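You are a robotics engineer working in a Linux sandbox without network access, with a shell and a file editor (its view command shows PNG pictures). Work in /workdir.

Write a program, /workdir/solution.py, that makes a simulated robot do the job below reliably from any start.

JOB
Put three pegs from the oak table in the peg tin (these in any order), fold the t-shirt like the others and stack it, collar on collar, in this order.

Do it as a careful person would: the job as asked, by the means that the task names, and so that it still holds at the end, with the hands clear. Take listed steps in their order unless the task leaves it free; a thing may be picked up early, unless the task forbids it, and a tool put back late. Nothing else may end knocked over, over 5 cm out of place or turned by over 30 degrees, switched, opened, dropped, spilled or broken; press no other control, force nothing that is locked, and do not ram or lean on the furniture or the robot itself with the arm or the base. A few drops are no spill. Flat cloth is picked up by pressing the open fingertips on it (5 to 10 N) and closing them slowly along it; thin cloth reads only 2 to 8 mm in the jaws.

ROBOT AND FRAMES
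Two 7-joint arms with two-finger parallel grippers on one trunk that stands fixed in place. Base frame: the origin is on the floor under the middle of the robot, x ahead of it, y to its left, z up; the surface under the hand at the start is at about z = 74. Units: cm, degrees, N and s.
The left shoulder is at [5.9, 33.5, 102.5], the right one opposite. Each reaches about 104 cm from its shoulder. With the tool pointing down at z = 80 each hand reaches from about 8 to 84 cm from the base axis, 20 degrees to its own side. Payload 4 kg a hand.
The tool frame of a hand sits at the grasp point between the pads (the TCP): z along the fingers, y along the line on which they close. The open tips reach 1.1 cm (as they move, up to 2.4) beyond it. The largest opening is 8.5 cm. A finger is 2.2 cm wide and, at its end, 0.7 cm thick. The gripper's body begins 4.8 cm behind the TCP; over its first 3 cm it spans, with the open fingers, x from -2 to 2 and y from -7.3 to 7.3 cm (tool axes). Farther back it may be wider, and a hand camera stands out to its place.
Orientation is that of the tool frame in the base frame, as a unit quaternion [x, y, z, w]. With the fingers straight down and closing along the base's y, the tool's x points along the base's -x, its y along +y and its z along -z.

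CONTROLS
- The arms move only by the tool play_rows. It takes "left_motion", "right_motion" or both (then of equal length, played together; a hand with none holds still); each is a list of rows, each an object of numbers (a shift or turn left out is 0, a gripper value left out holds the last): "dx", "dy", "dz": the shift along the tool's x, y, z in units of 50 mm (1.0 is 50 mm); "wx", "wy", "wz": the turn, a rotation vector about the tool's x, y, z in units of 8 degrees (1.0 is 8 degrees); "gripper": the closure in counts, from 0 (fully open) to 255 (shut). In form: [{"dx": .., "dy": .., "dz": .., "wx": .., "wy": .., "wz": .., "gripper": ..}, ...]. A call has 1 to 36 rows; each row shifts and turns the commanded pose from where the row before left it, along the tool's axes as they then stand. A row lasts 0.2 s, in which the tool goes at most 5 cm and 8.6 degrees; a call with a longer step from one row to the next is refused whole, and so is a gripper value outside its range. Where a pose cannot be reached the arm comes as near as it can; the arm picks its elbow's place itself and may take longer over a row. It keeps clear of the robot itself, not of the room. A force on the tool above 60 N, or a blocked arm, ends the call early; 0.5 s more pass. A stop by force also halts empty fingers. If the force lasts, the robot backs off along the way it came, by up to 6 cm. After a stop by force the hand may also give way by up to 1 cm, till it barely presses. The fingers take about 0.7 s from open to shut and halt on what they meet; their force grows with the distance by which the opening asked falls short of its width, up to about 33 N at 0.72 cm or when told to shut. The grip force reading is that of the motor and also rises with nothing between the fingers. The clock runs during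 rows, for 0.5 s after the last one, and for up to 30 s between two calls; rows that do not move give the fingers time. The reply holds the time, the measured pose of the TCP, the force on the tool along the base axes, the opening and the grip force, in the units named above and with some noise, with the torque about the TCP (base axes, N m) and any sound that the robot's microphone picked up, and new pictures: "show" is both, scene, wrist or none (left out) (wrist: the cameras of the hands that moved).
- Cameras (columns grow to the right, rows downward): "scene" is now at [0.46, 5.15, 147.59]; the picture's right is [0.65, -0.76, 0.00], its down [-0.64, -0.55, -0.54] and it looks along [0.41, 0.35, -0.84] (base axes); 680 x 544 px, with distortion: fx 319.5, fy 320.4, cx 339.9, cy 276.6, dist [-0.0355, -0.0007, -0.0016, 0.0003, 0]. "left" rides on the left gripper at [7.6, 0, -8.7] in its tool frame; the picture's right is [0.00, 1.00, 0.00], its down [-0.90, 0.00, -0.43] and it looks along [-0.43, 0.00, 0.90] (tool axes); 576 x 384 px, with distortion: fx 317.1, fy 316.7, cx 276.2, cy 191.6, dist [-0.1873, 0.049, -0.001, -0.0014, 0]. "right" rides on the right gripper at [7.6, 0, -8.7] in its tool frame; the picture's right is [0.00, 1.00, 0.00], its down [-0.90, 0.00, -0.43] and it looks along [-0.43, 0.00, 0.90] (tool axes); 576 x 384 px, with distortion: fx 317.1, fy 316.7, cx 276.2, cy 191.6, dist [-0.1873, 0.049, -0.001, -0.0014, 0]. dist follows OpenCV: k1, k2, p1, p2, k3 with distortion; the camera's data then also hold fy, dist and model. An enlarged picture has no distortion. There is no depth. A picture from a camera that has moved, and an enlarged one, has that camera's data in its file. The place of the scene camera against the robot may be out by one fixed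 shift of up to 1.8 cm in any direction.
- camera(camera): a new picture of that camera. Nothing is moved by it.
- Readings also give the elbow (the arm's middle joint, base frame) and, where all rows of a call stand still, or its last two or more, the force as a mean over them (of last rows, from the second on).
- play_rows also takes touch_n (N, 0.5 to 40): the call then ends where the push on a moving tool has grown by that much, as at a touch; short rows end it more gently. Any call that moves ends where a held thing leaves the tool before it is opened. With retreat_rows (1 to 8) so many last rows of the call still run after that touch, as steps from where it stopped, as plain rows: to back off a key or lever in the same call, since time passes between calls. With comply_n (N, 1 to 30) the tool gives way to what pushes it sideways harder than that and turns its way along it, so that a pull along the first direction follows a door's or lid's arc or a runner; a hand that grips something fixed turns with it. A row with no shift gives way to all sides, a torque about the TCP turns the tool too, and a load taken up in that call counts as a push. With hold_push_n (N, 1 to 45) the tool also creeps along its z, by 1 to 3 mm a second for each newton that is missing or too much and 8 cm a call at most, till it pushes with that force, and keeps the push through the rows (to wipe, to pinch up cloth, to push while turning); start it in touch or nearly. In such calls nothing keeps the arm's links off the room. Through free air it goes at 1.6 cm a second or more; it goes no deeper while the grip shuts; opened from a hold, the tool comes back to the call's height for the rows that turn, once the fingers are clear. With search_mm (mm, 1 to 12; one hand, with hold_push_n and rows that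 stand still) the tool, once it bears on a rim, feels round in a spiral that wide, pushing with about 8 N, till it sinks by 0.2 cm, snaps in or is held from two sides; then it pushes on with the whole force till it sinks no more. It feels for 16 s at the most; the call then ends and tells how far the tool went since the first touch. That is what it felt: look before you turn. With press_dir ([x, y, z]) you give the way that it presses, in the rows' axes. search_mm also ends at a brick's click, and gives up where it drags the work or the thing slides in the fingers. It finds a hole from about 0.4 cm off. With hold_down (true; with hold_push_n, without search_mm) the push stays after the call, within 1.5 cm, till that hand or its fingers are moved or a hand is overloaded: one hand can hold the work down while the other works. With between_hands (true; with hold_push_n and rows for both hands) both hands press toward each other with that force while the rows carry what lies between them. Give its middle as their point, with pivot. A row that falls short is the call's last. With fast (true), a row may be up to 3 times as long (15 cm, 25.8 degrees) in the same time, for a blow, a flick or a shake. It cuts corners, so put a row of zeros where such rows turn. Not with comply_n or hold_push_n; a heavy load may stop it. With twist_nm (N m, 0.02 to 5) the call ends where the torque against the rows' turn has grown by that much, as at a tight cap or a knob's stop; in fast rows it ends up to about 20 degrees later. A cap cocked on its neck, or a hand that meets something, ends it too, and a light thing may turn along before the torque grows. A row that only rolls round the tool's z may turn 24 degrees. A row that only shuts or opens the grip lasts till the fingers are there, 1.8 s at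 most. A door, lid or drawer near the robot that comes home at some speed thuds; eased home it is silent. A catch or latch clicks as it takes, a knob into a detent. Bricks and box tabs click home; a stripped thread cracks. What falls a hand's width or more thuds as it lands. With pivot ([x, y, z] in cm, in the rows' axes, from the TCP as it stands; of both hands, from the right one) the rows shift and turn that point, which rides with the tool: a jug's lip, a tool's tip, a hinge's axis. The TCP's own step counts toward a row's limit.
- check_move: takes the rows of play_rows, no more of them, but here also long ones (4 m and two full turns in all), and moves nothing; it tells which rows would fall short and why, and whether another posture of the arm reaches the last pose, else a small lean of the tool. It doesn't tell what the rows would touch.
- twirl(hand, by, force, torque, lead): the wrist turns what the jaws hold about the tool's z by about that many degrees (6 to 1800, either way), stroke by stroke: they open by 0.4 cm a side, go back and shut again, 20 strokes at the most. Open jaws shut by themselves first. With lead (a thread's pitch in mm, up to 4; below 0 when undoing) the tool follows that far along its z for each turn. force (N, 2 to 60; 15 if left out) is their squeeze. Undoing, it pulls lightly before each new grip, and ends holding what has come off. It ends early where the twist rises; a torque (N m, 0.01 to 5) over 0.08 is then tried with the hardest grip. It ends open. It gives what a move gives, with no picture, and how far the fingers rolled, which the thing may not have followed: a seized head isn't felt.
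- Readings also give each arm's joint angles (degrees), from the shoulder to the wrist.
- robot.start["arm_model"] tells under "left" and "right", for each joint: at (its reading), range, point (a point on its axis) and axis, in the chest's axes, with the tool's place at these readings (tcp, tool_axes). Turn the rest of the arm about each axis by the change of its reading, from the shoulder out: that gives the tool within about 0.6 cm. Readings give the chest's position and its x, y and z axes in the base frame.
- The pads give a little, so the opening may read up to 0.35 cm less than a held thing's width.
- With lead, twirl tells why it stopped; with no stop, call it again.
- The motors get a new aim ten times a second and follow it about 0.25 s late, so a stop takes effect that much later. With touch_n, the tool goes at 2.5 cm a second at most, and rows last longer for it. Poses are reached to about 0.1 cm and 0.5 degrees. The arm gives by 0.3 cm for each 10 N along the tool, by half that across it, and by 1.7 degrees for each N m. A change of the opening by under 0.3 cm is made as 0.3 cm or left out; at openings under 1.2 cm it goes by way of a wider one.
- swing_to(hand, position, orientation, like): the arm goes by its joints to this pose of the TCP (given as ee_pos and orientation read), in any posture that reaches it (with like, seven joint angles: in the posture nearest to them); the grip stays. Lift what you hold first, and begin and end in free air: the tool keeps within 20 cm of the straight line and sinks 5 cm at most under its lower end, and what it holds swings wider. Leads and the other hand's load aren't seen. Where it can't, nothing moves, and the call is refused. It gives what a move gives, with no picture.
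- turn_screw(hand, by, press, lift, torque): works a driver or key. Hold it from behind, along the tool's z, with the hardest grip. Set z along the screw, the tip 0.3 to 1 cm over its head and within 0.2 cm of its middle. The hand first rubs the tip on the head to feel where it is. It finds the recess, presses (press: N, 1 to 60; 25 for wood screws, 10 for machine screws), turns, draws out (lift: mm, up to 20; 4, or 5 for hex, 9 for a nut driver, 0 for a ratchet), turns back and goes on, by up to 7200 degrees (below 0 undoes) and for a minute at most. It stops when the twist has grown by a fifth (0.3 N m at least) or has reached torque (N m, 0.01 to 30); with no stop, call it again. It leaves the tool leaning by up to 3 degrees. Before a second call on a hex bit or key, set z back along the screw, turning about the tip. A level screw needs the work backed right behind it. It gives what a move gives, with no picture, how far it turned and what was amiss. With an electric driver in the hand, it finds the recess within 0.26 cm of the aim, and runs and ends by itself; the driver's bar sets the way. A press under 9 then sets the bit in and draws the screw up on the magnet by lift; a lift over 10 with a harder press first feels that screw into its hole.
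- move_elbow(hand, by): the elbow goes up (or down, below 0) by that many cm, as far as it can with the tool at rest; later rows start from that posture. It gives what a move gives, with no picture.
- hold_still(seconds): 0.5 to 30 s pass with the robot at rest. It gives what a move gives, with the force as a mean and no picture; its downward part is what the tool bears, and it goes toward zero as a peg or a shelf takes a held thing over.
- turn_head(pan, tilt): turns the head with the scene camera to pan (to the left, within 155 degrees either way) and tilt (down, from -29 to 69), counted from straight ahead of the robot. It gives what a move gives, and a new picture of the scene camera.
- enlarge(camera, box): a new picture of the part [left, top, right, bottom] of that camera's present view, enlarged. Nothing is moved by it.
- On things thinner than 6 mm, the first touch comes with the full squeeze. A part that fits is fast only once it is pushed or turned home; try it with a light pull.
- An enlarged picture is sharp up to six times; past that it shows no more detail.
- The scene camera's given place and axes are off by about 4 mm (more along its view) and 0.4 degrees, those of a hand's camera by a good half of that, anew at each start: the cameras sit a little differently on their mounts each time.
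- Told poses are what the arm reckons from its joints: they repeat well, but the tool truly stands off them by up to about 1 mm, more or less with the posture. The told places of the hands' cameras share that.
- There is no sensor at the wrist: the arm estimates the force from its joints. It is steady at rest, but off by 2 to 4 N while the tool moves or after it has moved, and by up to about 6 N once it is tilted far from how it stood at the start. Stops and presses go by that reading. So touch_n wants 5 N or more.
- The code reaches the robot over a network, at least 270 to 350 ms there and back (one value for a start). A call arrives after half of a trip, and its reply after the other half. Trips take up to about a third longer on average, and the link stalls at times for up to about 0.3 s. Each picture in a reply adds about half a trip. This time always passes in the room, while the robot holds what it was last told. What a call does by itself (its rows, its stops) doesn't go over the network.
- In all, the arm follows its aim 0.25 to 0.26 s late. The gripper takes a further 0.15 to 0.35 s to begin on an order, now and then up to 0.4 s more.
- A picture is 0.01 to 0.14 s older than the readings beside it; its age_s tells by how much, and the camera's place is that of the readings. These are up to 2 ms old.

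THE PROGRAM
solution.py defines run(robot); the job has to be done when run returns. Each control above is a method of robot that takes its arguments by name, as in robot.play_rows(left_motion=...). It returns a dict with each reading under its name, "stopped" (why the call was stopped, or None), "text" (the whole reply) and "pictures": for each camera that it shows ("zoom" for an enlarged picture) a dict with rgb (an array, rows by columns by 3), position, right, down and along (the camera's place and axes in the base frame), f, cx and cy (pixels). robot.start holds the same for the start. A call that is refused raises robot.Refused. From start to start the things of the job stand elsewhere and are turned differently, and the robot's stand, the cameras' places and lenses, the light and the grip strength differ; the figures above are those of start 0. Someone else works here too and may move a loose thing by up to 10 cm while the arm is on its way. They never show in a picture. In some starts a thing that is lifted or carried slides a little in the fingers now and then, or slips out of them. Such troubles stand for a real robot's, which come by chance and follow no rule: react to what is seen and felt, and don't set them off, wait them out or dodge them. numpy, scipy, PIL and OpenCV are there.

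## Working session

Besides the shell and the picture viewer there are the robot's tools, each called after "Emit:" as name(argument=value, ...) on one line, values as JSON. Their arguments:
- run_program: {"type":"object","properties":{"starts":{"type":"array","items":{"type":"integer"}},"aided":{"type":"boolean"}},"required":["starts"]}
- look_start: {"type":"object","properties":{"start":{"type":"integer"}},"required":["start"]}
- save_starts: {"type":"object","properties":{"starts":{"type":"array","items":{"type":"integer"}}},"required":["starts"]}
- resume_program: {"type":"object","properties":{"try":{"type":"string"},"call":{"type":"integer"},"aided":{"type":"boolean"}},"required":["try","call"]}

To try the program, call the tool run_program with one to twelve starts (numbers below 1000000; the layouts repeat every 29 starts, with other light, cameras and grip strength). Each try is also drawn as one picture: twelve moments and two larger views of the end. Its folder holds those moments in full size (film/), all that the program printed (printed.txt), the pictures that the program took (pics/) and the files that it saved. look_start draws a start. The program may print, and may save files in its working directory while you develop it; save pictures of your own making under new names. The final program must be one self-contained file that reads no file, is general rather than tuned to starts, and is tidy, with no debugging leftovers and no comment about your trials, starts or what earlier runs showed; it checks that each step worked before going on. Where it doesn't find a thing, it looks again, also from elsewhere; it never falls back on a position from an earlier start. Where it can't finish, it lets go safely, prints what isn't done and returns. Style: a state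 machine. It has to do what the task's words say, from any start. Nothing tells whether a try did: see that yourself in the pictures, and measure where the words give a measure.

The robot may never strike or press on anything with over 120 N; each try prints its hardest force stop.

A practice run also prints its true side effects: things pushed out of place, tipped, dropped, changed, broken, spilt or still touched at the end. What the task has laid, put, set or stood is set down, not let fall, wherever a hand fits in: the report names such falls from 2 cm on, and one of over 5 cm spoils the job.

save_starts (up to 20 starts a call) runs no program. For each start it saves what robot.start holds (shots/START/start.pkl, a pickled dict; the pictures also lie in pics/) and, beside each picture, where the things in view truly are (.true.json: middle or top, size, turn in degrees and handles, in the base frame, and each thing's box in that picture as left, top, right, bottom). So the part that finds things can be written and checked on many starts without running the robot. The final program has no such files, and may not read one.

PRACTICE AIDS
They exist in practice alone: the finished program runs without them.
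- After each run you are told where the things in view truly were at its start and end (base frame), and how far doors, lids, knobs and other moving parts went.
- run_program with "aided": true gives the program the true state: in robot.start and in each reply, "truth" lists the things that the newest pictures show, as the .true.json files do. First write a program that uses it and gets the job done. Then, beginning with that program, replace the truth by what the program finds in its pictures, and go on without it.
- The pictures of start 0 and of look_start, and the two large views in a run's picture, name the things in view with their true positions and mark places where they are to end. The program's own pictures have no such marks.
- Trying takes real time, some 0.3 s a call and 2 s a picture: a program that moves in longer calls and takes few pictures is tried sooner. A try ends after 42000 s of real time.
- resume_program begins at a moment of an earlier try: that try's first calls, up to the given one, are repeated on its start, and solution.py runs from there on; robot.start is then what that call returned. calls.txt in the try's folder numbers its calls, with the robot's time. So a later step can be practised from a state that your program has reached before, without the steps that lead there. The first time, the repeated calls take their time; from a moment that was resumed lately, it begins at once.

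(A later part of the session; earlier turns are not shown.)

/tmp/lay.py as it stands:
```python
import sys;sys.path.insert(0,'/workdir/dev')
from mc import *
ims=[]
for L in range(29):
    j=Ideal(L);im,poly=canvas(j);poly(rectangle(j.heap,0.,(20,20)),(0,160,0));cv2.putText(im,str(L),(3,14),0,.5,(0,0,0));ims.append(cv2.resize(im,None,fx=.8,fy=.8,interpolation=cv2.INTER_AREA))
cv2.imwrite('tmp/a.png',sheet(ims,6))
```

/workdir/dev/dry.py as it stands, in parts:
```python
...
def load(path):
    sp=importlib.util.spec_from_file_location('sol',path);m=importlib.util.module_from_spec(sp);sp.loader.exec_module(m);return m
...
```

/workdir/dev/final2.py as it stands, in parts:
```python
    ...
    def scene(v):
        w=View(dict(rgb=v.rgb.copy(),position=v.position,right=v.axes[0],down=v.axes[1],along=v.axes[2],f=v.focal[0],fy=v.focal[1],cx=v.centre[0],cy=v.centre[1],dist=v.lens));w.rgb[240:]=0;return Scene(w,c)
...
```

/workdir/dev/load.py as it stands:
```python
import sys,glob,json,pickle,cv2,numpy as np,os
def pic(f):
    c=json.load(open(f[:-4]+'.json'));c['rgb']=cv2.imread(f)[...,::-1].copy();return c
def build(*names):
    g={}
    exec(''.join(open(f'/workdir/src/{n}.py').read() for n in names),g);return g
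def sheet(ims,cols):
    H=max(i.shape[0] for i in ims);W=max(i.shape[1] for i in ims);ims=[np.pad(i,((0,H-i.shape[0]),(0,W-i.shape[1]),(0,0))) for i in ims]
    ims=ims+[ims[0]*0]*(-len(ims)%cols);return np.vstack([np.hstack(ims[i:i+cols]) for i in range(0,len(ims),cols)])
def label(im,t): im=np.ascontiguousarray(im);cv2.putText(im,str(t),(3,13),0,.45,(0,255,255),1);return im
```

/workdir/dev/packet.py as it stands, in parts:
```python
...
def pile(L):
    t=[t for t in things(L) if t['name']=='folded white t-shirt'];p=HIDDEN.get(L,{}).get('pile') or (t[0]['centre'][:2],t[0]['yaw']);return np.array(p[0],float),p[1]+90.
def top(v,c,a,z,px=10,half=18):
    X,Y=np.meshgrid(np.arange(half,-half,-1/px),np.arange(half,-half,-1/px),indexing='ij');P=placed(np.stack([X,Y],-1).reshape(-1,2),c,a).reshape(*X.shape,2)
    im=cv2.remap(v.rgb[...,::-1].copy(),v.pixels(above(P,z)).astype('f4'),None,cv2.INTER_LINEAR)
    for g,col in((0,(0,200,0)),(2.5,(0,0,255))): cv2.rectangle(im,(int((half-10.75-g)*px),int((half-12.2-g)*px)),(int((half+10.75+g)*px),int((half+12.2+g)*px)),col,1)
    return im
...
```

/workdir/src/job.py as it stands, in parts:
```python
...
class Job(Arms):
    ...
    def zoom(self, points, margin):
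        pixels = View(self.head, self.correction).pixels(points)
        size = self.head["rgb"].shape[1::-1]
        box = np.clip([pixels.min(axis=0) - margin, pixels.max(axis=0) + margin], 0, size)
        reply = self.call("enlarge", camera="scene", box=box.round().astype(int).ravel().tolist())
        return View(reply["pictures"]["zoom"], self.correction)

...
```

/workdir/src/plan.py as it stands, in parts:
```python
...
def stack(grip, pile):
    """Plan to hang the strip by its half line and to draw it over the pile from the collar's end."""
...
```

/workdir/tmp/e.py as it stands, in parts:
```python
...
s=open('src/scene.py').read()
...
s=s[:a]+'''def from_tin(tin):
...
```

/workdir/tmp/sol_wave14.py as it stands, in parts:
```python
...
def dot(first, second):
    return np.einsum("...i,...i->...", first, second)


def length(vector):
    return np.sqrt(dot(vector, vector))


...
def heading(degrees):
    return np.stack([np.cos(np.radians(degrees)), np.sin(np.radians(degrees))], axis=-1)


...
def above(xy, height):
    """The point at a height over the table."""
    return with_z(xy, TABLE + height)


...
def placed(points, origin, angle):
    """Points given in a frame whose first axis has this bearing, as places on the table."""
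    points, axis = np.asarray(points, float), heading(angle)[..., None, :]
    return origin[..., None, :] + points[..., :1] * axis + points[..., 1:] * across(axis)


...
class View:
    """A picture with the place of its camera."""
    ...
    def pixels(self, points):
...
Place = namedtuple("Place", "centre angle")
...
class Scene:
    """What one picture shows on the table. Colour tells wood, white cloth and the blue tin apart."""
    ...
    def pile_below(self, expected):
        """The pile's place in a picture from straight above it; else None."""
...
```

View /workdir/tmp/a.png

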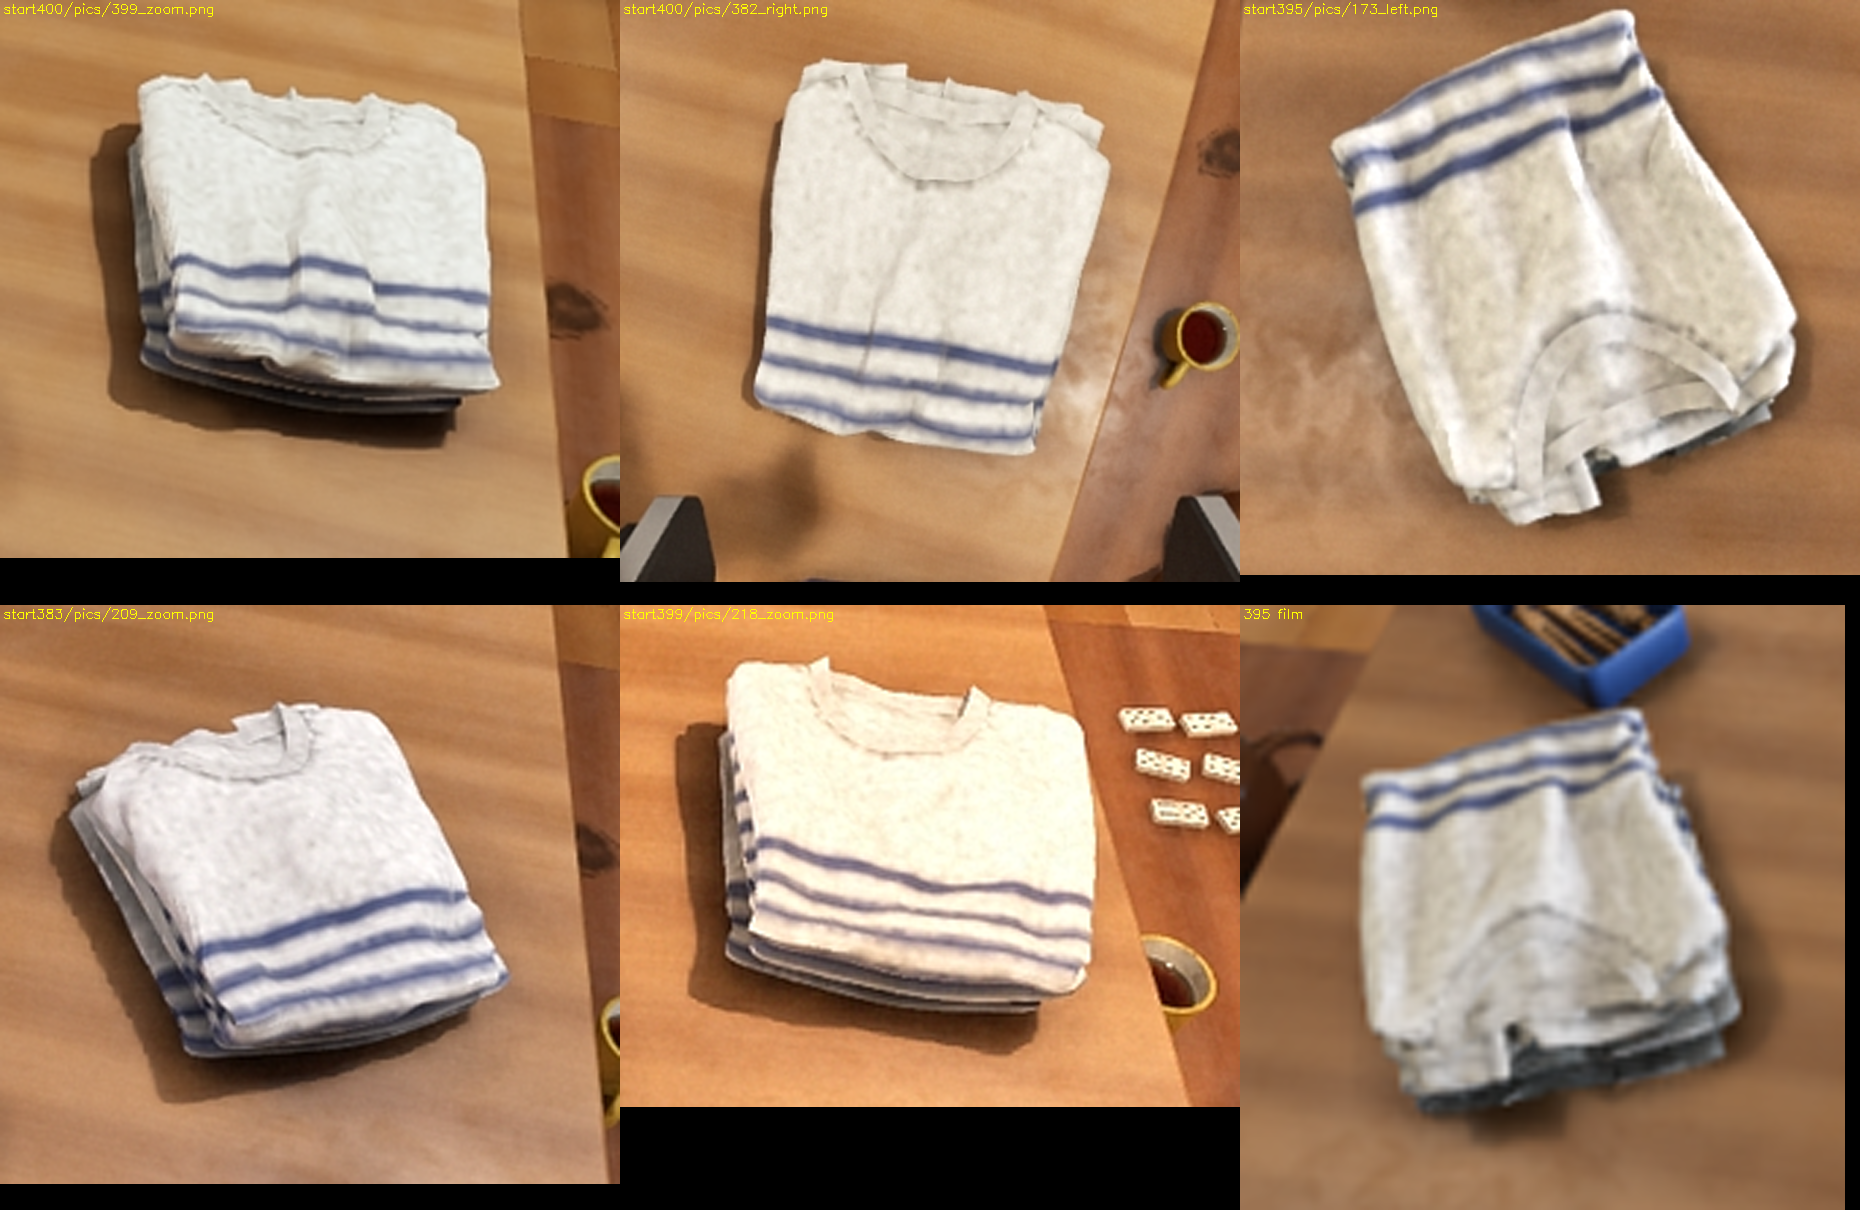

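```bash
cd /workdir && cat src/view.py | head -120 && cat src/scene.py
```

```text
# ---------------------------------------------------------------- pictures

CELL = 0.25  # the side of one cell of the plan view
PLAN = np.stack(np.meshgrid(np.arange(12.0, 120.0, CELL), np.arange(-90.0, 100.0, CELL), indexing="ij"), axis=-1)


def sample(field, xy):
    """The values of a plan-view field at places on the table."""
    index = np.rint((np.asarray(xy)[..., :2] - PLAN[0, 0]) / CELL).astype(int)
    return field[np.clip(index[..., 0], 0, len(PLAN) - 1), np.clip(index[..., 1], 0, PLAN.shape[1] - 1)]


def smooth_sample(field, xy):
    return ndimage.map_coordinates(field, np.moveaxis((xy - PLAN[0, 0]) / CELL, -1, 0), order=1, mode="nearest")


def filled(polygon):
    """The plan-view mask of a polygon."""
    corners = np.rint((np.asarray(polygon)[:, 1::-1] - PLAN[0, 0, ::-1]) / CELL).astype(np.int32)
    return cv2.fillPoly(np.zeros(PLAN.shape[:2], np.uint8), [corners], 1) > 0


def convex(places):
    """The plan-view mask of the places' convex hull."""
    return filled(cv2.convexHull(places.astype(np.float32))[:, 0])


def depth(mask):
    """How far inside the mask each cell lies; negative outside."""
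    inside, outside = (cv2.distanceTransform(part.astype(np.uint8), cv2.DIST_L2, 5) for part in (mask, ~mask))
    return np.where(mask, inside - 0.5, 0.5 - outside) * CELL


def slopes(field, blur):
    return np.stack(np.gradient(ndimage.gaussian_filter(field, blur)), axis=-1)


def opened(mask, radius):
    return depth(depth(mask) > radius) > -radius


def closed(mask, radius):
    return ~opened(~mask, radius)


def pieces(mask, least_area):
    """The connected parts of a mask, the largest first."""
    labels, _ = ndimage.label(mask)
    areas = np.bincount(labels.ravel())[1:] * CELL ** 2
    return [labels == index + 1 for index in np.argsort(-areas) if areas[index] >= least_area]


def outline(mask):
    """The outer edge of a mask as a ring of places."""
    contours, _ = cv2.findContours(mask.astype(np.uint8), cv2.RETR_EXTERNAL, cv2.CHAIN_APPROX_NONE)
    ring = max(contours, key=len)[:, 0, ::-1] * CELL + PLAN[0, 0]
    return ndimage.gaussian_filter1d(ring, 1.5, axis=0, mode="wrap")


def placed(points, origin, angle):
    """Points given in a frame whose first axis has this bearing, as places on the table."""
    points, axis = np.asarray(points, float), heading(angle)[..., None, :]
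    return origin[..., None, :] + points[..., :1] * axis + points[..., 1:] * across(axis)


def both_sides(points):
    return np.concatenate([points, np.asarray(points)[::-1] * [1, -1]])


def rectangle(centre, angle, size):
    return placed(np.array([[1, 1], [-1, 1], [-1, -1], [1, -1]]) * np.asarray(size) / 2, centre, angle)


def fit(field, shape, guess, prior=lambda _: ()):
    """The numbers that put the points of shape(numbers) where the field is zero, and the points' mean miss."""
    def misses(change):
        return np.append(smooth_sample(field, shape(guess + change)), prior(guess + change))

    change = optimize.least_squares(lambda x: misses(x - 100), np.full(len(guess), 100.0), loss="cauchy", f_scale=0.6,
                                    diff_step=1e-3, max_nfev=40).x - 100
    return guess + change, np.minimum(abs(smooth_sample(field, shape(guess + change))), 4).mean()


class View:
    """A picture with the place of its camera."""

    def __init__(self, picture, correction=0.0):
        self.rgb = np.array(picture["rgb"])
        self.position = np.asarray(picture["position"], float) + correction
        self.axes = np.array([picture["right"], picture["down"], picture["along"]], float)
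        self.focal = np.array([picture["f"], picture.get("fy") or picture["f"]])
        self.centre = np.array([picture["cx"], picture["cy"]])
        self.lens = np.zeros(5) if picture.get("dist") is None else picture["dist"]

    def pixels(self, points):
        local = (np.asarray(points, float) - self.position) @ self.axes.T
        x, y = np.moveaxis(local[..., :2] / np.maximum(local[..., 2:], 1e-3), -1, 0)
        k1, k2, p1, p2, _ = self.lens
        square = np.minimum(x * x + y * y, 2.5)
        gain = 1 + k1 * square + k2 * square ** 2
        bent = np.stack([x * gain + 2 * p1 * x * y + p2 * (square + 2 * x * x),
                         y * gain + 2 * p2 * x * y + p1 * (square + 2 * y * y)], axis=-1)
        return self.centre + self.focal * bent

    def ray(self, pixel):
        """The way to what a pixel of an enlarged picture shows."""
        return unit(np.append((pixel - self.centre) / self.focal, 1) @ self.axes)

    def behind(self, points):
        """The places on the table that these points hide."""
        rays = points - self.position
        return (self.position + rays * (self.position[2] - TABLE) / -rays[..., 2:])[..., :2]

    def plan(self, height):
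        """The picture as seen from straight above at a height over the table; black where nothing is seen."""
        pixels = np.clip(self.pixels(above(PLAN, height)), -9, 9000).astype(np.float32)
        return cv2.remap(self.rgb, pixels, None, cv2.INTER_LINEAR).astype(np.float32)


# ---------------------------------------------------------------- the table and the rigid things on it

TABLE_SIZE = np.array([72.0, 100.0])
FOLDED_SIZE = np.array([24.4, 21.4])
# The pile has rounded edges: the box that it seems to be from the side, and its outline from above.
PILE_SIZE, PILE_HEIGHT = np.array([23.0, 20.6]), 3.7
PILE_OUTLINE = np.array([[-11.4, 3], [-11, 7], [-9, 9.8], [-6, 10], [-2, 10.2], [2, 10.3], [6, 10.5], [8, 10.5],
                         [11.2, 7], [11.1, 0], [10.6, -7], [8, -10.1], [6, -10.2], [2, -10.3], [-2, -10.2],
                         [-6, -9.8], [-9, -9.3], [-11.3, -7], [-11.7, -3]])
TIN_SIZE, TIN_HEIGHT, TIN_FLOOR = np.array([15.0, 10.0]), 4.5, 0.4
PEG_LENGTH, PEG_WIDTH = 9.7, 1.6
Place = namedtuple("Place", "centre angle")


def blueness(picture):
    return np.log((picture[..., 2] + 3) / (picture[..., 0] + 3))


def find_table(view):
    """The middle of the table-sized rectangle that is paler than the room beyond each of its sides, as oak is."""
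    plan, cells = view.plan(0), (TABLE_SIZE / CELL).astype(int)
    seen, pale = plan.sum(axis=-1) > 0, np.log(plan + 3) @ [-2.0, 1.0, 1.0]
    pale -= np.median(pale[seen & (length(PLAN - [60, 0]) < 35)])
    wood = depth(seen & (pale < 0.8)) > 2
    score = 2 * ndimage.uniform_filter(seen * np.clip(1 + pale / 0.3, 0, 1), cells, mode="constant")
    for axis, way in product((0, 1), (-1, 1)):
        steps = ndimage.gaussian_filter(pale, np.roll([3, 12], axis), order=np.roll([1, 0], axis)) / 0.008
        edges = way * steps / (1 + abs(steps)) * wood
        lines = ndimage.uniform_filter1d(edges, cells[1 - axis], 1 - axis, mode="constant")
        lines = ndimage.gaussian_filter1d(ndimage.maximum_filter1d(lines, 9, axis), 4, axis)
        score = score + ndimage.shift(lines, np.roll([way * cells[axis] // 2, 0], axis), order=0)
    return PLAN[np.unravel_index(np.argmax(score * (abs(PLAN[..., 0] - 65) < 20)), score.shape)]


def box_outline(view, centre, angle, size, height):
    """Places along the outline of a box as the camera sees it against the table."""
    corners = rectangle(centre, angle, size)
    points = []
    for start, end in zip(corners, np.roll(corners, -1, axis=0)):
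        edge = start + (end - start) * np.linspace(0.2, 0.8, 7)[:, None]
        side_shows = dot(across(start - end), view.position[:2] - start) > 0
        points.append(view.behind(above(edge, 0 if side_shows else height)))
    return np.concatenate(points)


def fit_box(view, mask, size, height, guesses):
    """The place of a box that best explains a mask, and the mean miss of its outline."""
    field = depth(mask)
    fits = [fit(field, lambda x: box_outline(view, x[:2], x[2], size, height), np.append(*guess)) for guess in guesses]
    numbers, miss = min(fits, key=lambda result: result[1])
    return Place(numbers[:2], numbers[2]), miss


def turned_guesses(view, mask, height):
    middle = PLAN[mask].mean(axis=0)
    middle += (view.position[:2] - middle) * height / 2 / (view.position[2] - TABLE)
    return [Place(middle, angle) for angle in range(0, 180, 30)]


def from_tin(tin):
    """How far each place is from the tin."""
    return -depth(filled(rectangle(*tin, TIN_SIZE)))


def tin_below(view, expected):
    """The tin's place in a hand's picture, found by the end of its rim that the fingers do not hide; else None."""
    plan = view.plan(TIN_HEIGHT)
    blue = opened((blueness(plan) > 0.47) & (plan[..., 2] > 20) & (length(PLAN - expected.centre) < 19), 0.2)
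    parts = pieces(closed(blue, 5), 25)
    if not parts:
        return None
    hull = convex(PLAN[parts[0]])
    angle = expected.angle + 180 * (dot(heading(expected.angle), view.axes[1, :2]) > 0)
    end, side = [[0.5, aside] for aside in (0.1, 0.2, 0.3)], [[along, 0.5] for along in np.linspace(0, 0.38, 6)]
    rim = both_sides(end + side) * TIN_SIZE
    middle = PLAN[hull].mean(axis=0)
    middle += (dot(PLAN[hull] - middle, heading(angle)).max() - TIN_SIZE[0] / 2) * heading(angle)
    numbers, miss = fit(depth(hull), lambda x: placed(rim, x[:2], x[2]), np.append(middle, angle))
    return Place(numbers[:2], numbers[2]) if miss < 0.8 else None


def wood_by_tin(view, tin, height):
    """What is as brown as the table round the tin, seen at a height."""
    blue = blueness(view.plan(height))
    return blue < np.percentile(blue[abs(from_tin(tin) - 2) < 1], 35) + 0.6


def peg_on_rim(view, tin):
    """Where a peg hides the rim, and the bearing across the rim there, in a picture from straight above the tin."""
    rim = outline(opened(from_tin(tin) < -0.3, 1))
    normals = unit(sample(slopes(from_tin(tin), 4), rim))
    crossings = rim + np.linspace(-0.7, 0.7, 9)[:, None, None] * normals
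    hidden = np.flatnonzero(sample(wood_by_tin(view, tin, TIN_HEIGHT), crossings).all(axis=0))
    if len(hidden) < 2:
        return None
    middle = hidden[len(hidden) // 2]
    return Place(rim[middle] - 0.5 * normals[middle], bearing(normals[middle]))


def pegs_in_tin(view, tin):
    """The pegs on the tin's floor, in a picture from straight above it. The wood's area tells how many there are."""
    wood = wood_by_tin(view, tin, PEG_WIDTH) & (from_tin(tin) < -0.5)
    *offsets, angles = grid(np.arange(-4, 4.1, 0.5), np.arange(-4, 4.1, 0.25), np.arange(0.0, 180, 5))
    centres = placed(np.stack(offsets, axis=-1), *tin)
    bars = placed(np.stack(grid(np.linspace(-4.6, 4.6, 13), [-0.5, 0, 0.5]), axis=-1), centres, angles)
    pegs, left = [], closed(wood, 0.3)
    for _ in range(min(round(wood.sum() * CELL ** 2 / PEG_LENGTH / PEG_WIDTH), 3)):
        best = sample(left, bars).mean(axis=-1).argmax()
        pegs.append(Place(centres[best], angles[best]))
        left &= ~filled(rectangle(*pegs[-1], (PEG_LENGTH + 1, PEG_WIDTH + 0.4)))
    return pegs


def find_pegs(view, bare, clear):
    """The pegs on the bare table, the clearest first. A peg is a bar lighter than the wood on both its sides."""
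    plan = view.plan(PEG_WIDTH / 2)
    light = np.log(plan[..., :2].mean(axis=-1) + 3)
    shade = ndimage.grey_closing(light, 4)
    blue = blueness(plan)
    bare = bare & (depth(plan.sum(axis=-1) > 0) > 1)
    if not bare.any():
        return []
    wood = bare & (blue < np.median(blue[bare]) + 0.4) & (shade > np.median(shade[bare]) - 0.5)
    ground = ndimage.gaussian_filter(shade * wood, 16) / (ndimage.gaussian_filter(1.0 * wood, 16) + 1e-6)
    relief = np.minimum(shade - ndimage.grey_opening(light, 4), 0.5)
    glow = np.float32((np.clip(shade - ground, -0.03, 0.4) + 0.6 * relief) * wood)
    cells = np.stack(np.meshgrid(*[np.arange(-28, 29) * CELL] * 2, indexing="ij"), axis=-1)
    angles, scores = np.arange(0.0, 180, 5), []
    for angle in angles:
        along, aside = dot(cells, heading(angle)), dot(cells, heading(angle + 90))
        bar, flank = abs(aside) < 0.55, (abs(along) < 5) & (abs(abs(aside) - 2) < 0.7)
        parts = [bar & (abs(along - middle) < 1.6) for middle in (-3.2, 0, 3.2)]
        parts += [flank & (aside < 0), flank & (aside > 0), bar & (abs(abs(along) - 6) < 0.8)]
        means = np.array([cv2.filter2D(glow, -1, np.float32(part / part.sum())) for part in parts])
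        scores.append((means[:3].min(axis=0) + means[:3].mean(axis=0)) / 2 - means[3:].max(axis=0))
    best, turn = np.max(scores, axis=0), np.argmax(scores, axis=0)
    peaks = np.argwhere((best == ndimage.maximum_filter(best, 21)) & (best > clear))
    return [Place(PLAN[cell], angles[turn[cell]]) for cell in sorted(map(tuple, peaks), key=lambda cell: -best[cell])]


def fingertip_ray(view, tip, axes):
    """The way in which an enlarged picture shows the ends of a hand's shut fingers against the wood."""
    brown = ndimage.gaussian_filter(view.rgb @ [1.0, 0.0, -1.0], 1.5)
    pixels = np.stack(np.meshgrid(np.arange(brown.shape[1]), np.arange(brown.shape[0])), axis=-1)
    expected = view.pixels(tip)
    near = length(pixels - expected) < 5 * view.focal[0] / length(tip - view.position)
    labels, count = ndimage.label(ndimage.binary_opening(near & (brown < 0.33 * np.median(brown[near])), iterations=3))
    if count == 0:
        raise Trouble("the fingers are not in the picture")
    finger = pixels[labels == 1 + np.bincount(labels.ravel())[1:].argmax()]
    ways = heading(bearing(expected - view.pixels(tip - axes.apply(UP))) + np.array([-35, 35]))
    corners = view.pixels(tip + axes.apply(with_z(rectangle(np.zeros(2), 0.0, (1.4, 1.4)), 0.0)))
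    return view.ray(expected + np.linalg.solve(ways, (finger @ ways.T).max(axis=0) - (corners @ ways.T).max(axis=0)))


class Scene:
    """What one picture shows on the table. Colour tells wood, white cloth and the blue tin apart."""

    def __init__(self, view, table):
        self.view, self.plan = view, view.plan(0)
        self.top = filled(rectangle(table, 0.0, TABLE_SIZE))
        light = self.plan.mean(axis=-1)
        blue = blueness(self.plan)
        inner = (depth(self.top) > 3) & (light > 0)
        wood = inner & (blue < np.percentile(blue[inner], 25) + 0.3)
        self.blue = np.where((depth(self.top) > -3.5) & (light > 8), blue - np.median(blue[wood]), 0)
        self.light = light / np.median(light[wood])
        self.tin_mask = self.find_tin_mask()
        white = (self.blue > 0.43) & (self.light > 0.22) & (depth(self.tin_mask) < -0.8)
        self.white = opened(ndimage.binary_fill_holes(closed(opened(white, 0.2), 0.4)), 0.4)

    def find_tin_mask(self):
        hulls = [convex(outline(piece)) for piece in pieces(closed((self.blue > 1.15) & (self.light < 0.9), 0.4), 15)]
        fits = [hull for hull in hulls if 130 < hull.sum() * CELL ** 2 < 330]
        return max(fits, key=lambda hull: self.blue[hull].mean(), default=np.zeros_like(self.top))

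    def tin(self):
        if not self.tin_mask.any():
            return None
        guesses = turned_guesses(self.view, self.tin_mask, TIN_HEIGHT)
        place, miss = fit_box(self.view, self.tin_mask, TIN_SIZE, TIN_HEIGHT, guesses)
        return place if miss < 0.8 else None

    def pile(self, last=None):
        """The pile's place; its angle is the way to the collar, the end without stripes."""
        found = []
        for piece in pieces(self.white, 400):
            guesses = turned_guesses(self.view, piece, PILE_HEIGHT) + [last] * (last is not None)
            place, miss = fit_box(self.view, piece, PILE_SIZE, PILE_HEIGHT, guesses)
            to_collar = self.away_from_stripes(place) if miss < 0.8 else np.zeros(2)
            if length(to_collar) > 4:
                angle = place.angle + 90 * np.rint(wrap(bearing(to_collar) - place.angle) / 90)
                found.append(fit_box(self.view, piece, PILE_SIZE, PILE_HEIGHT, [Place(place.centre, wrap(angle))]))
        return min(found, key=lambda result: result[1])[0] if found else None

    def on_pile(self, places, lower=0.0):
        """Where places on the pile's top are seen against the table."""
        return self.view.behind(above(places, PILE_HEIGHT - lower))

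    def away_from_stripes(self, pile):
        """The way from the bluest and darkest part of a pile's top to its middle."""
        top = filled(self.on_pile(rectangle(*pile, PILE_SIZE - 2)))
        striped = self.blue[top] - 0.3 * np.log(self.light[top] + 0.05)
        return self.on_pile(pile.centre) - np.median(PLAN[top][striped >= np.percentile(striped, 90)], axis=0)

    def cloth_on(self, place):
        """The piece of white cloth that covers a place's middle; else None."""
        return next((piece for piece in pieces(self.white, 300) if sample(piece, self.on_pile(place.centre))), None)

    def pile_below(self, expected):
        """The pile's place in a picture from straight above it; else None."""
        piece = self.cloth_on(expected)
        if piece is None:
            return None
        middle = expected.centre + PLAN[piece].mean(axis=0) - self.on_pile(expected.centre)
        numbers, miss = fit(depth(piece), lambda x: self.on_pile(placed(PILE_OUTLINE, x[:2], x[2]), 0.5),
                            np.append(middle, expected.angle))
        return Place(numbers[:2], numbers[2]) if miss < 0.6 and abs(numbers[2] - expected.angle) < 20 else None

    def overhangs(self, pile):
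        """How far the cloth on the pile stands out past each of its four edges, in a picture from straight above it."""
        piece = self.cloth_on(pile)
        if piece is None:
            raise Trouble("the pile is not under the hand")
        eye, piece = self.view.position, opened(piece & (self.blue > 0.7 * np.median(self.blue[piece])), 0.7)
        edge = eye[:2] + (outline(piece) - eye[:2]) * (1 - (PILE_HEIGHT + 1) / (eye[2] - TABLE))
        edge = placed(edge - pile.centre, np.zeros(2), -pile.angle)
        return np.array([edge.max(axis=0), -edge.min(axis=0)]) - FOLDED_SIZE / 2

    def covered(self, place, size, height):
        corners = rectangle(*place, size)
        return convex(np.concatenate([corners, self.view.behind(above(corners, height))]))

    def cloth(self):
        return np.any([np.zeros_like(self.top), *pieces(self.white, 60)], axis=0)

    def tin_places(self):
        return PLAN[::6, ::6][depth(self.top)[::6, ::6] > 5]

    def bare(self, tin_margin=1.0):
        """The part of the table that is neither cloth nor tin."""
        return (depth(self.top) > 0.7) & (depth(self.cloth()) < -1.0) & (depth(self.tin_mask) < -tin_margin)
```

```bash
cd /workdir && ls runs | grep -E '^0(2[89]|3)' | tr '\n' ' '; cat runs/031_start400/pics/006_scene.json; echo; cat runs/031_start400/pics/399_zoom.json; echo; sed -n 285,392p src/job.py
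```

```text
028_start319 028_start322 028_start323 028_start325 028_start326 028_start327 028_start329 028_start330 028_start331 028_start333 028_start341 028_start342 029_start320 029_start321 029_start324 029_start334 029_start336 029_start337 029_start339 029_start340 029_start343 029_start344 029_start346 029_start347 030_start328 030_start332 030_start335 030_start338 030_start345 030_start349 030_start353 030_start358 030_start366 030_start370 031_start377 031_start378 031_start379 031_start382 031_start383 031_start387 031_start392 031_start395 031_start399 031_start400 031_start405 031_start411 {"position": [3.28, 2.51, 149.11], "right": [0.2715, -0.9624, 0.0], "down": [-0.7101, -0.2003, -0.675], "along": [0.6496, 0.1833, -0.7378], "f": 298.4, "cx": 339.9, "cy": 276.6, "fy": 299.2, "dist": [-0.0355, -0.0007, -0.0016, 0.0003, 0], "model": "radial", "age_s": 0.049}
{"position": [3.28, 2.51, 149.11], "right": [0.2716, -0.9624, 0.0], "down": [-0.7101, -0.2004, -0.675], "along": [0.6497, 0.1833, -0.7378], "f": 525.7, "cx": 362.4, "cy": 228.0, "age_s": 0.054}
        if count == 3:
            return self.make_way
        self.found_pegs = (outside or self.pegs_below(view, self.tin.centre))[:1]
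        if self.found_pegs:
            return self.move_peg
        return self.search_pegs if self.peg_searches < 2 else self.make_way

    def stray(self, pegs):
        """Of the pegs in the tin, the one that lies least like those that were put there."""
        for centre, angle in map(self.slot, range(self.pegs_in)):
            pegs = sorted(pegs, key=lambda peg: length(peg.centre - centre) + abs(wrap(peg.angle - angle, 180)) / 9)[1:]
        return pegs[0]

    def take_from_tin(self, peg, height):
        """Take a peg from the tin's rim or floor, and put it on the table."""
        self.tin_picks += 1
        stop, inside = self.peg_stop(peg), height < TIN_HEIGHT
        hand, pick, put = best_carry({hand: (peg_postures(hand, peg, 5, 28), peg_postures(hand, stop, 40, 50))
                                      for hand in HANDS})
        pick = (leant_from_wall(pick, self.tin) if inside else pick)._replace(tip=pick.tip + height * UP)
        if self.parked(hand):
            self.park()
        self.move(self.arcs({hand: pick._replace(tip=pick.tip + 15 * UP)}, 2.9 if inside else 4.5), 1.5)
        self.take_peg(hand, pick, 2.2)
        self.move(self.way(hand, pick, put, height))
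        self.put_peg(hand, put, 7)

    def search_pegs(self):
        """Look with a hand's camera at the places that the heap, the pile and the tin hide from the head."""
        self.peg_searches += 1
        for thing in [*pieces(self.scene.white, 100), self.scene.tin_mask]:
            for place in sorted(PLAN[thing], key=length)[-1:]:
                self.found_pegs = self.pegs_below(self.wrist_view(self.look_down(place, 22, 8)), place)[:1]
                if self.found_pegs:
                    self.peg_searches -= 1
                    return self.move_peg
        return self.move_peg

    # ---- the tin

    def free_peg(self, peg, *others):
        """Slide the tin away from a peg that lies too near it for the fingers."""
        goals = self.scene.tin_places()
        gaps = sample(from_tin(self.tin), peg.centre + self.tin.centre - goals)
        self.slide_tin(goals, (8 - gaps).clip(0) + length(goals - self.tin.centre) / 10, [peg, *others])

    def make_way(self):
        """If the tin leaves too little room to spread the shirt, slide it aside."""
        self.look()
        spot = blocked_spot(self.scene.top, self.pile, self.tin)
        if spot is None or self.slides >= 6:
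            return self.unfold
        goals = self.scene.tin_places()
        self.slide_tin(goals, (52 - length(goals - spot)).clip(0) / 4 + length(goals - self.tin.centre) / 50)
        return self.make_way

    def return_tin(self):
        if self.tin_home is None:
            return None
        self.look()
        if length(self.tin.centre - self.tin_home.centre) < 2:
            self.tin_home = None
        elif self.slides < 11:
            self.slide_tin(self.tin_home.centre[None], np.zeros(1))
            return self.return_tin
        return None

    def slide_tin(self, goals, costs, pegs=()):
        """Take the tin by a wall and slide it to the best of some places."""
        self.slides += 1
        boxes = [rectangle(*self.pile, FOLDED_SIZE), *(rectangle(*peg, (PEG_LENGTH, PEG_WIDTH)) for peg in pegs)]
        things = np.any([self.scene.cloth(), *map(filled, boxes)], axis=0)
        hand, (grip, *_) = plan_slide(self.scene.top, things, self.tin, goals, costs)
        self.move(self.arcs({hand: grip._replace(tip=grip.tip + 13 * UP)}, 3.6), 1.5)
        self.move([{hand: grip._replace(tip=above(self.tin.centre, 9))}])
        self.note_tin(tin_below(self.wrist_view(hand), self.tin))
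        _, (grip, *way) = plan_slide(self.scene.top, things, self.tin, goals, costs, [hand])
        self.move([{hand: grip._replace(tip=grip.tip + rise * UP)} for rise in (6, 3)])
        if self.move([{hand: grip}], 0.2, touch_n=8):
            raise Trouble("a finger came down on the tin")
        self.tin_home = self.tin_home or self.tin
        self.tin = self.tin._replace(centre=self.tin.centre + (way[-1].tip - grip.tip)[:2])
        try:
            self.grip([hand], 0)
            self.move([{hand: posture} for posture in way], 0.4)
        finally:
            self.grip([hand], 3)
        self.move([{hand: self.posture(hand)._replace(tip=self.tip(hand) + 6 * UP)}])

    # ---- handling cloth

    def pinch(self, grip, thickness, opening=PINCH_OPENING, least=TWO_LAYERS, tries=2):
        """Take the cloth at a grip's places. A hand whose jaws then read less than `least` tries again."""
        self.pinches += 1
        self.move(self.arcs({hand: p._replace(tip=p.tip + 15 * UP) for hand, p in grip.postures.items()}, opening), 1.5)
        self.move([raised(grip.postures, 6), raised(grip.postures, thickness)])
        weak = grip.postures
        for attempt in range(tries):
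            self.press(weak, opening)
            self.shut(weak, opening, attempt > 0)
            weak = {hand: posture for hand, posture in weak.items() if self.opening(hand) < least}
            if not weak:
                self.holding, self.misses, self.last_lay = tuple(grip.postures), 0, None
                return
            self.move([{hand: p._replace(opening=opening) for hand, p in raised(weak, rise).items()}
                       for rise in (0.3, 0.5, 0.7, 0.9, thickness)])
        self.let_go(tuple(grip.postures))
        self.misses += 1
```

```bash
cd /workdir && cat > dev/ridge.py <<'EOF'
"""ridge.py RUNS: how far the first stripe bends in the head's view of the end (last film frame), as a height."""
from load import *
globals().update(build('arms','view','scene'))
import packet
from multiprocessing import Pool
def film_view(d,k=-1):
    c=json.load(open(sorted(glob.glob(d+'/pics/*scene.json'))[-1]));im=cv2.imread(sorted(glob.glob(d+'/film/*.png'))[k])[:,70:570,::-1]
    c['rgb']=cv2.resize(im,(680,544),interpolation=cv2.INTER_CUBIC);return View(c)
def pile_of(d):
    c,a=packet.pile(int(d.split('start')[1])%29)
    V=[View(pic(f)) for f in sorted(glob.glob(d+'/pics/*.png')) if f.endswith(('left.png','right.png')) and not os.path.basename(f).startswith('000')]
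    v=[v for v in V if v.position[2]>114 and length(v.position[:2]-c)<18][-2];v.rgb[240:]=0;s=Scene(v,c)
    return next(filter(None,(s.pile_below(Place(c,a+t)) for t in (0,15,-15))),Place(c,a))
def stripes(v,P,z=5.4):
    al,ac=np.arange(4,-12,-.1),np.arange(-8,8.01,.25)
    pts=placed(np.stack(np.meshgrid(al,ac,indexing='ij'),-1).reshape(-1,2),P.centre,P.angle).reshape(len(al),len(ac),2)
    im=cv2.remap(v.rgb,v.pixels(above(pts,z)).astype('f4'),None,cv2.INTER_CUBIC).astype(float)
    dark=-np.log(im[...,0]+3);dark=ndimage.gaussian_filter(dark,(2,1));dark-=ndimage.grey_opening(dark,(25,1))
    pos=[]
    for col in dark.T:
        pk=[i for i in range(1,len(col)-1) if col[i]>=col[i-1] and col[i]>col[i+1] and col[i]>0.45*np.median(dark.max(0))]
        pos.append(al[pk[0]] if pk else np.nan)
    pos=np.array(pos);pos=np.where(np.isnan(pos),np.nanmedian(pos),pos);pos=ndimage.median_filter(pos,5)
    res=pos-np.polyval(np.polyfit(ac,pos,1),ac)
    ray=above(P.centre,z)-v.position;slant=abs(dot(ray[:2],heading(P.angle)))/-ray[2]
    return np.ptp(res)/slant,slant,placed(np.stack([pos,ac],-1),P.centre,P.angle),pos,ac
def one(d):
    v,P=film_view(d),pile_of(d);h,slant,line,pos,ac=stripes(v,P)
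    im=packet.top(v,*P,5.4,7,15)
    for p,q in zip(pos,ac): cv2.circle(im,(int((15-q)*7),int((15-p)*7)),0,(0,0,255))
    return h,d,slant,label(im,'%s %.1f'%(d[-3:],h))
if __name__=='__main__':
    R=sorted(Pool(4).map(one,sys.argv[1:]),key=lambda r:-r[0])
    print(' '.join('%s:%.1f(%.1f)'%(d[-3:],h,s) for h,d,s,_ in R))
    cv2.imwrite('tmp/a.png',sheet([r[3] for r in R],8))
EOF
rm -f tmp/a.png; time PYTHONPATH=dev python3 dev/ridge.py runs/02[89]_* runs/03[01]_*
```

```text
Traceback (most recent call last):
  File "/workdir/dev/ridge.py", line 2, in <module>
    from load import *
  File "/workdir/dev/load.py", line 1, in <module>
    import sys,glob,json,pickle,cv2,numpy as np,os
ModuleNotFoundError: No module named 'cv2'

real	0m0.067s
user	0m0.050s
sys	0m0.009s
```

View /workdir/tmp/a.png

```text
The path /workdir/tmp/a.png does not exist. Please provide a valid path.
```

```bash
cd /workdir && time python3 dev/ridge.py runs/02[89]_* runs/03[01]_*
```

```text
332:10.2(0.8) 328:8.8(0.9) 322:8.4(0.9) 340:7.0(0.5) 358:6.3(0.9) 334:5.9(1.0) 323:5.4(0.8) 321:4.8(0.7) 325:4.6(0.6) 346:4.5(0.7) 379:4.3(0.7) 378:4.2(0.9) 382:4.1(0.9) 319:3.5(0.7) 337:3.4(0.8) 343:3.3(0.6) 324:3.1(0.9) 392:3.0(1.0) 353:2.9(0.9) 366:2.8(0.8) 395:2.7(0.8) 331:2.4(0.6) 330:1.8(1.0) 400:1.7(1.0) 336:1.6(0.9) 338:1.6(0.8) 341:1.5(0.9) 327:1.5(0.9) 349:1.5(0.9) 339:1.5(0.8) 326:1.5(0.7) 347:1.5(0.9) 329:1.5(0.9) 399:1.3(0.9) 383:1.3(0.6) 335:1.3(0.9) 333:1.3(0.7) 387:1.2(0.9) 320:1.2(0.9) 377:1.2(0.7) 370:1.2(0.9) 342:1.2(1.0) 411:1.0(0.9) 405:1.0(0.9) 344:0.9(1.0) 345:0.8(0.8)
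real	0m6.638s
user	0m9.931s
sys	0m1.063s
```

View /workdir/tmp/a.png

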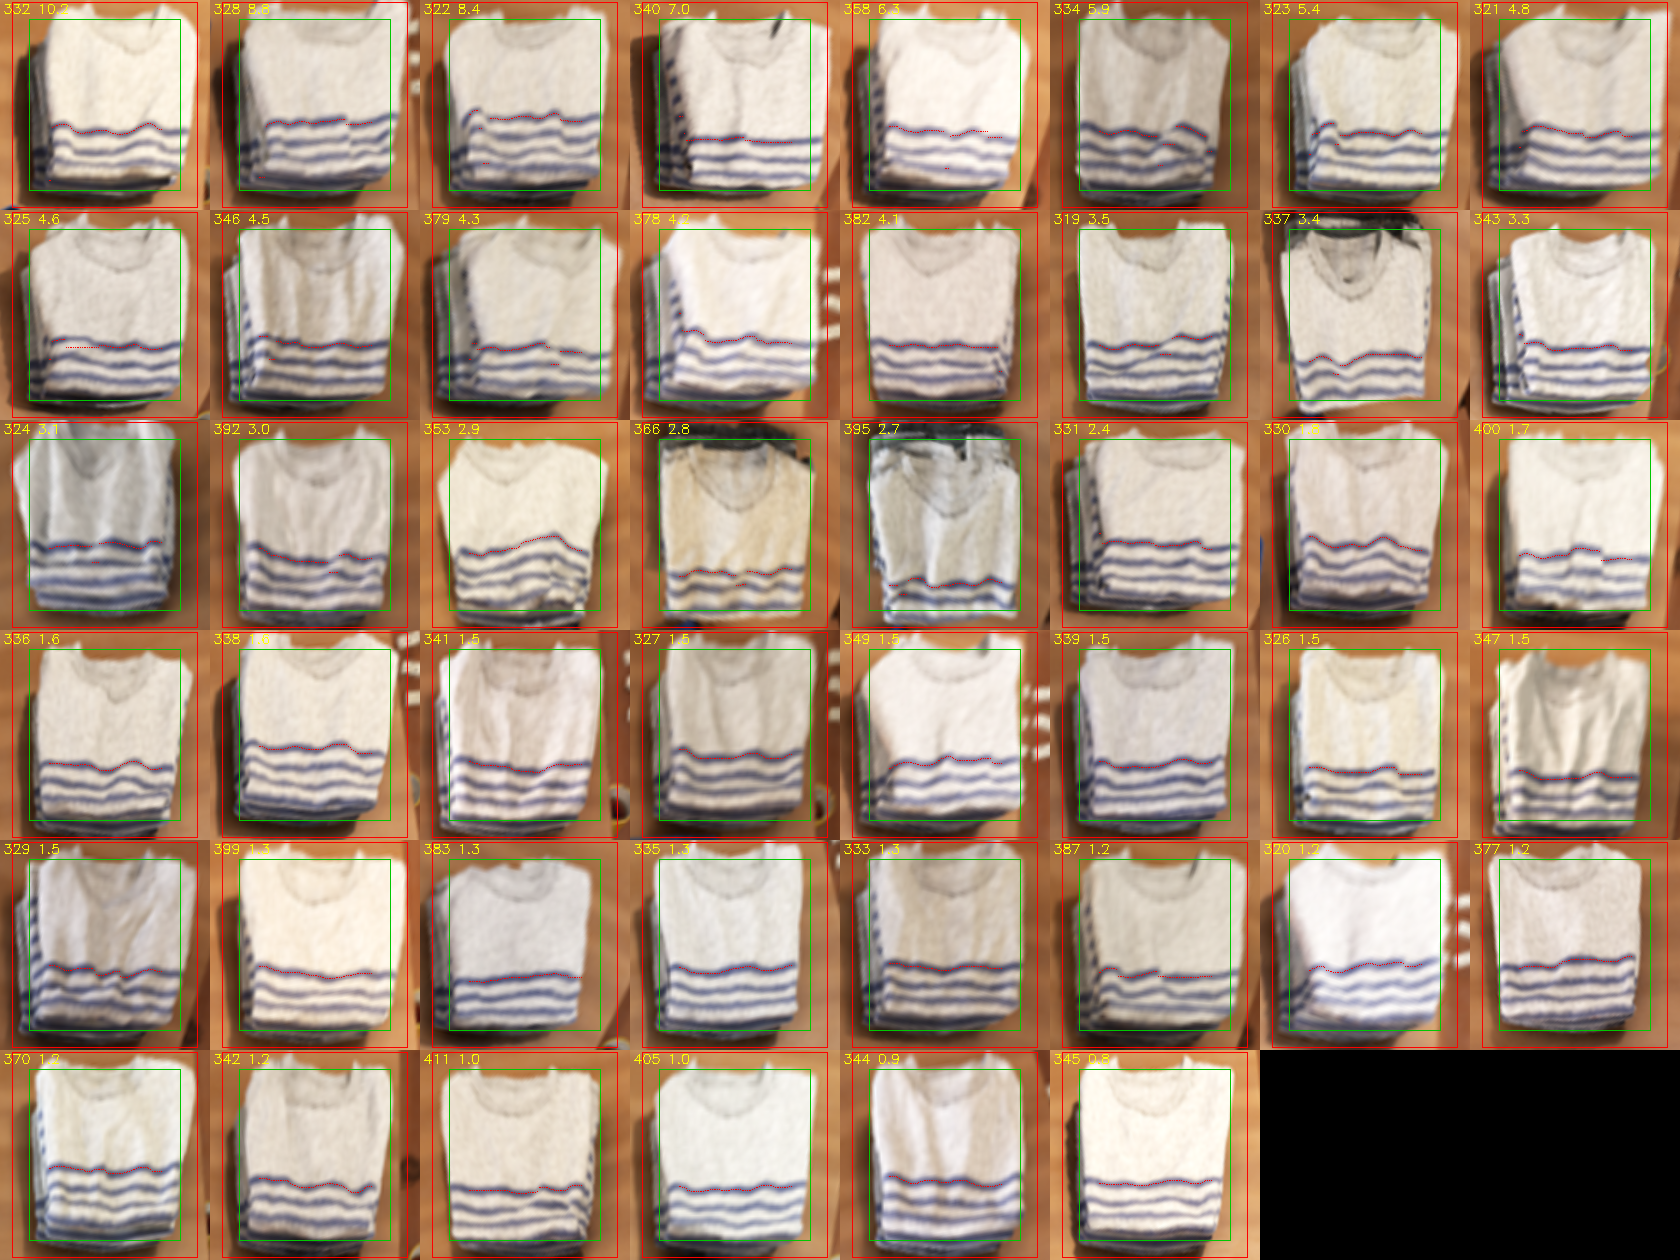

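```bash
cd /workdir && python3 - <<'EOF'
s=open('dev/ridge.py').read()
a=s.index('    pos=[]');b=s.index('    res=')
s=s[:a]+'''    dark/=np.median(dark.max(0))
    above_max=np.maximum.accumulate(np.pad(dark,((14,0),(0,0)))[:-14],axis=0)
    gain=np.minimum(dark,1)-above_max
    n=len(al);step=-0.06*abs(np.arange(n)[:,None]-np.arange(n))-9*(abs(np.arange(n)[:,None]-np.arange(n))>12)
    tot=gain[:,0];back=[]
    for g in gain.T[1:]:
        m=tot[None]+step;back.append(m.argmax(1));tot=m.max(1)+g
    i=[tot.argmax()]
    for b in back[::-1]: i.append(b[i[-1]])
    pos=ndimage.gaussian_filter1d(al[i[::-1]],1,mode='nearest')
'''+s[b:]
s=s.replace('np.arange(-8,8.01,.25)','np.arange(-7,7.01,.25)')
s=s.replace("    im=packet.top(v,*P,5.4,7,15)","    Z=sorted(glob.glob(d+'/pics/*zoom.png'))[0];c,a=P;h0=stripes(View(pic(Z)),P,4.0)[0]\n    im=packet.top(v,*P,5.4,7,15)").replace("return h,d,slant,","return h,d,h0,")
open('dev/ridge.py','w').write(s)
EOF
python3 dev/ridge.py runs/02[89]_* runs/03[01]_*
```

```text
366:2.8(0.7) 353:2.5(0.6) 334:2.4(0.7) 323:1.9(0.5) 337:1.8(0.8) 332:1.7(0.6) 378:1.7(0.6) 321:1.6(0.5) 330:1.6(0.6) 336:1.5(0.6) 400:1.5(0.7) 338:1.5(0.6) 379:1.5(0.6) 343:1.4(0.4) 346:1.4(0.4) 326:1.3(0.5) 339:1.3(0.7) 392:1.2(0.5) 319:1.2(0.6) 329:1.2(0.7) 395:1.2(0.7) 399:1.2(0.6) 322:1.1(0.6) 340:1.1(0.6) 325:1.1(0.4) 320:1.1(0.7) 347:1.1(0.5) 383:1.1(0.6) 327:1.1(0.7) 341:1.1(0.6) 387:1.0(0.5) 349:1.0(0.6) 333:1.0(0.5) 377:1.0(0.7) 342:0.9(0.7) 328:0.9(0.7) 331:0.9(0.7) 358:0.8(0.6) 411:0.8(0.7) 370:0.8(0.7) 335:0.8(0.6) 324:0.8(0.7) 345:0.7(0.5) 344:0.6(0.7) 405:0.6(0.6) 382:0.5(0.7)
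```

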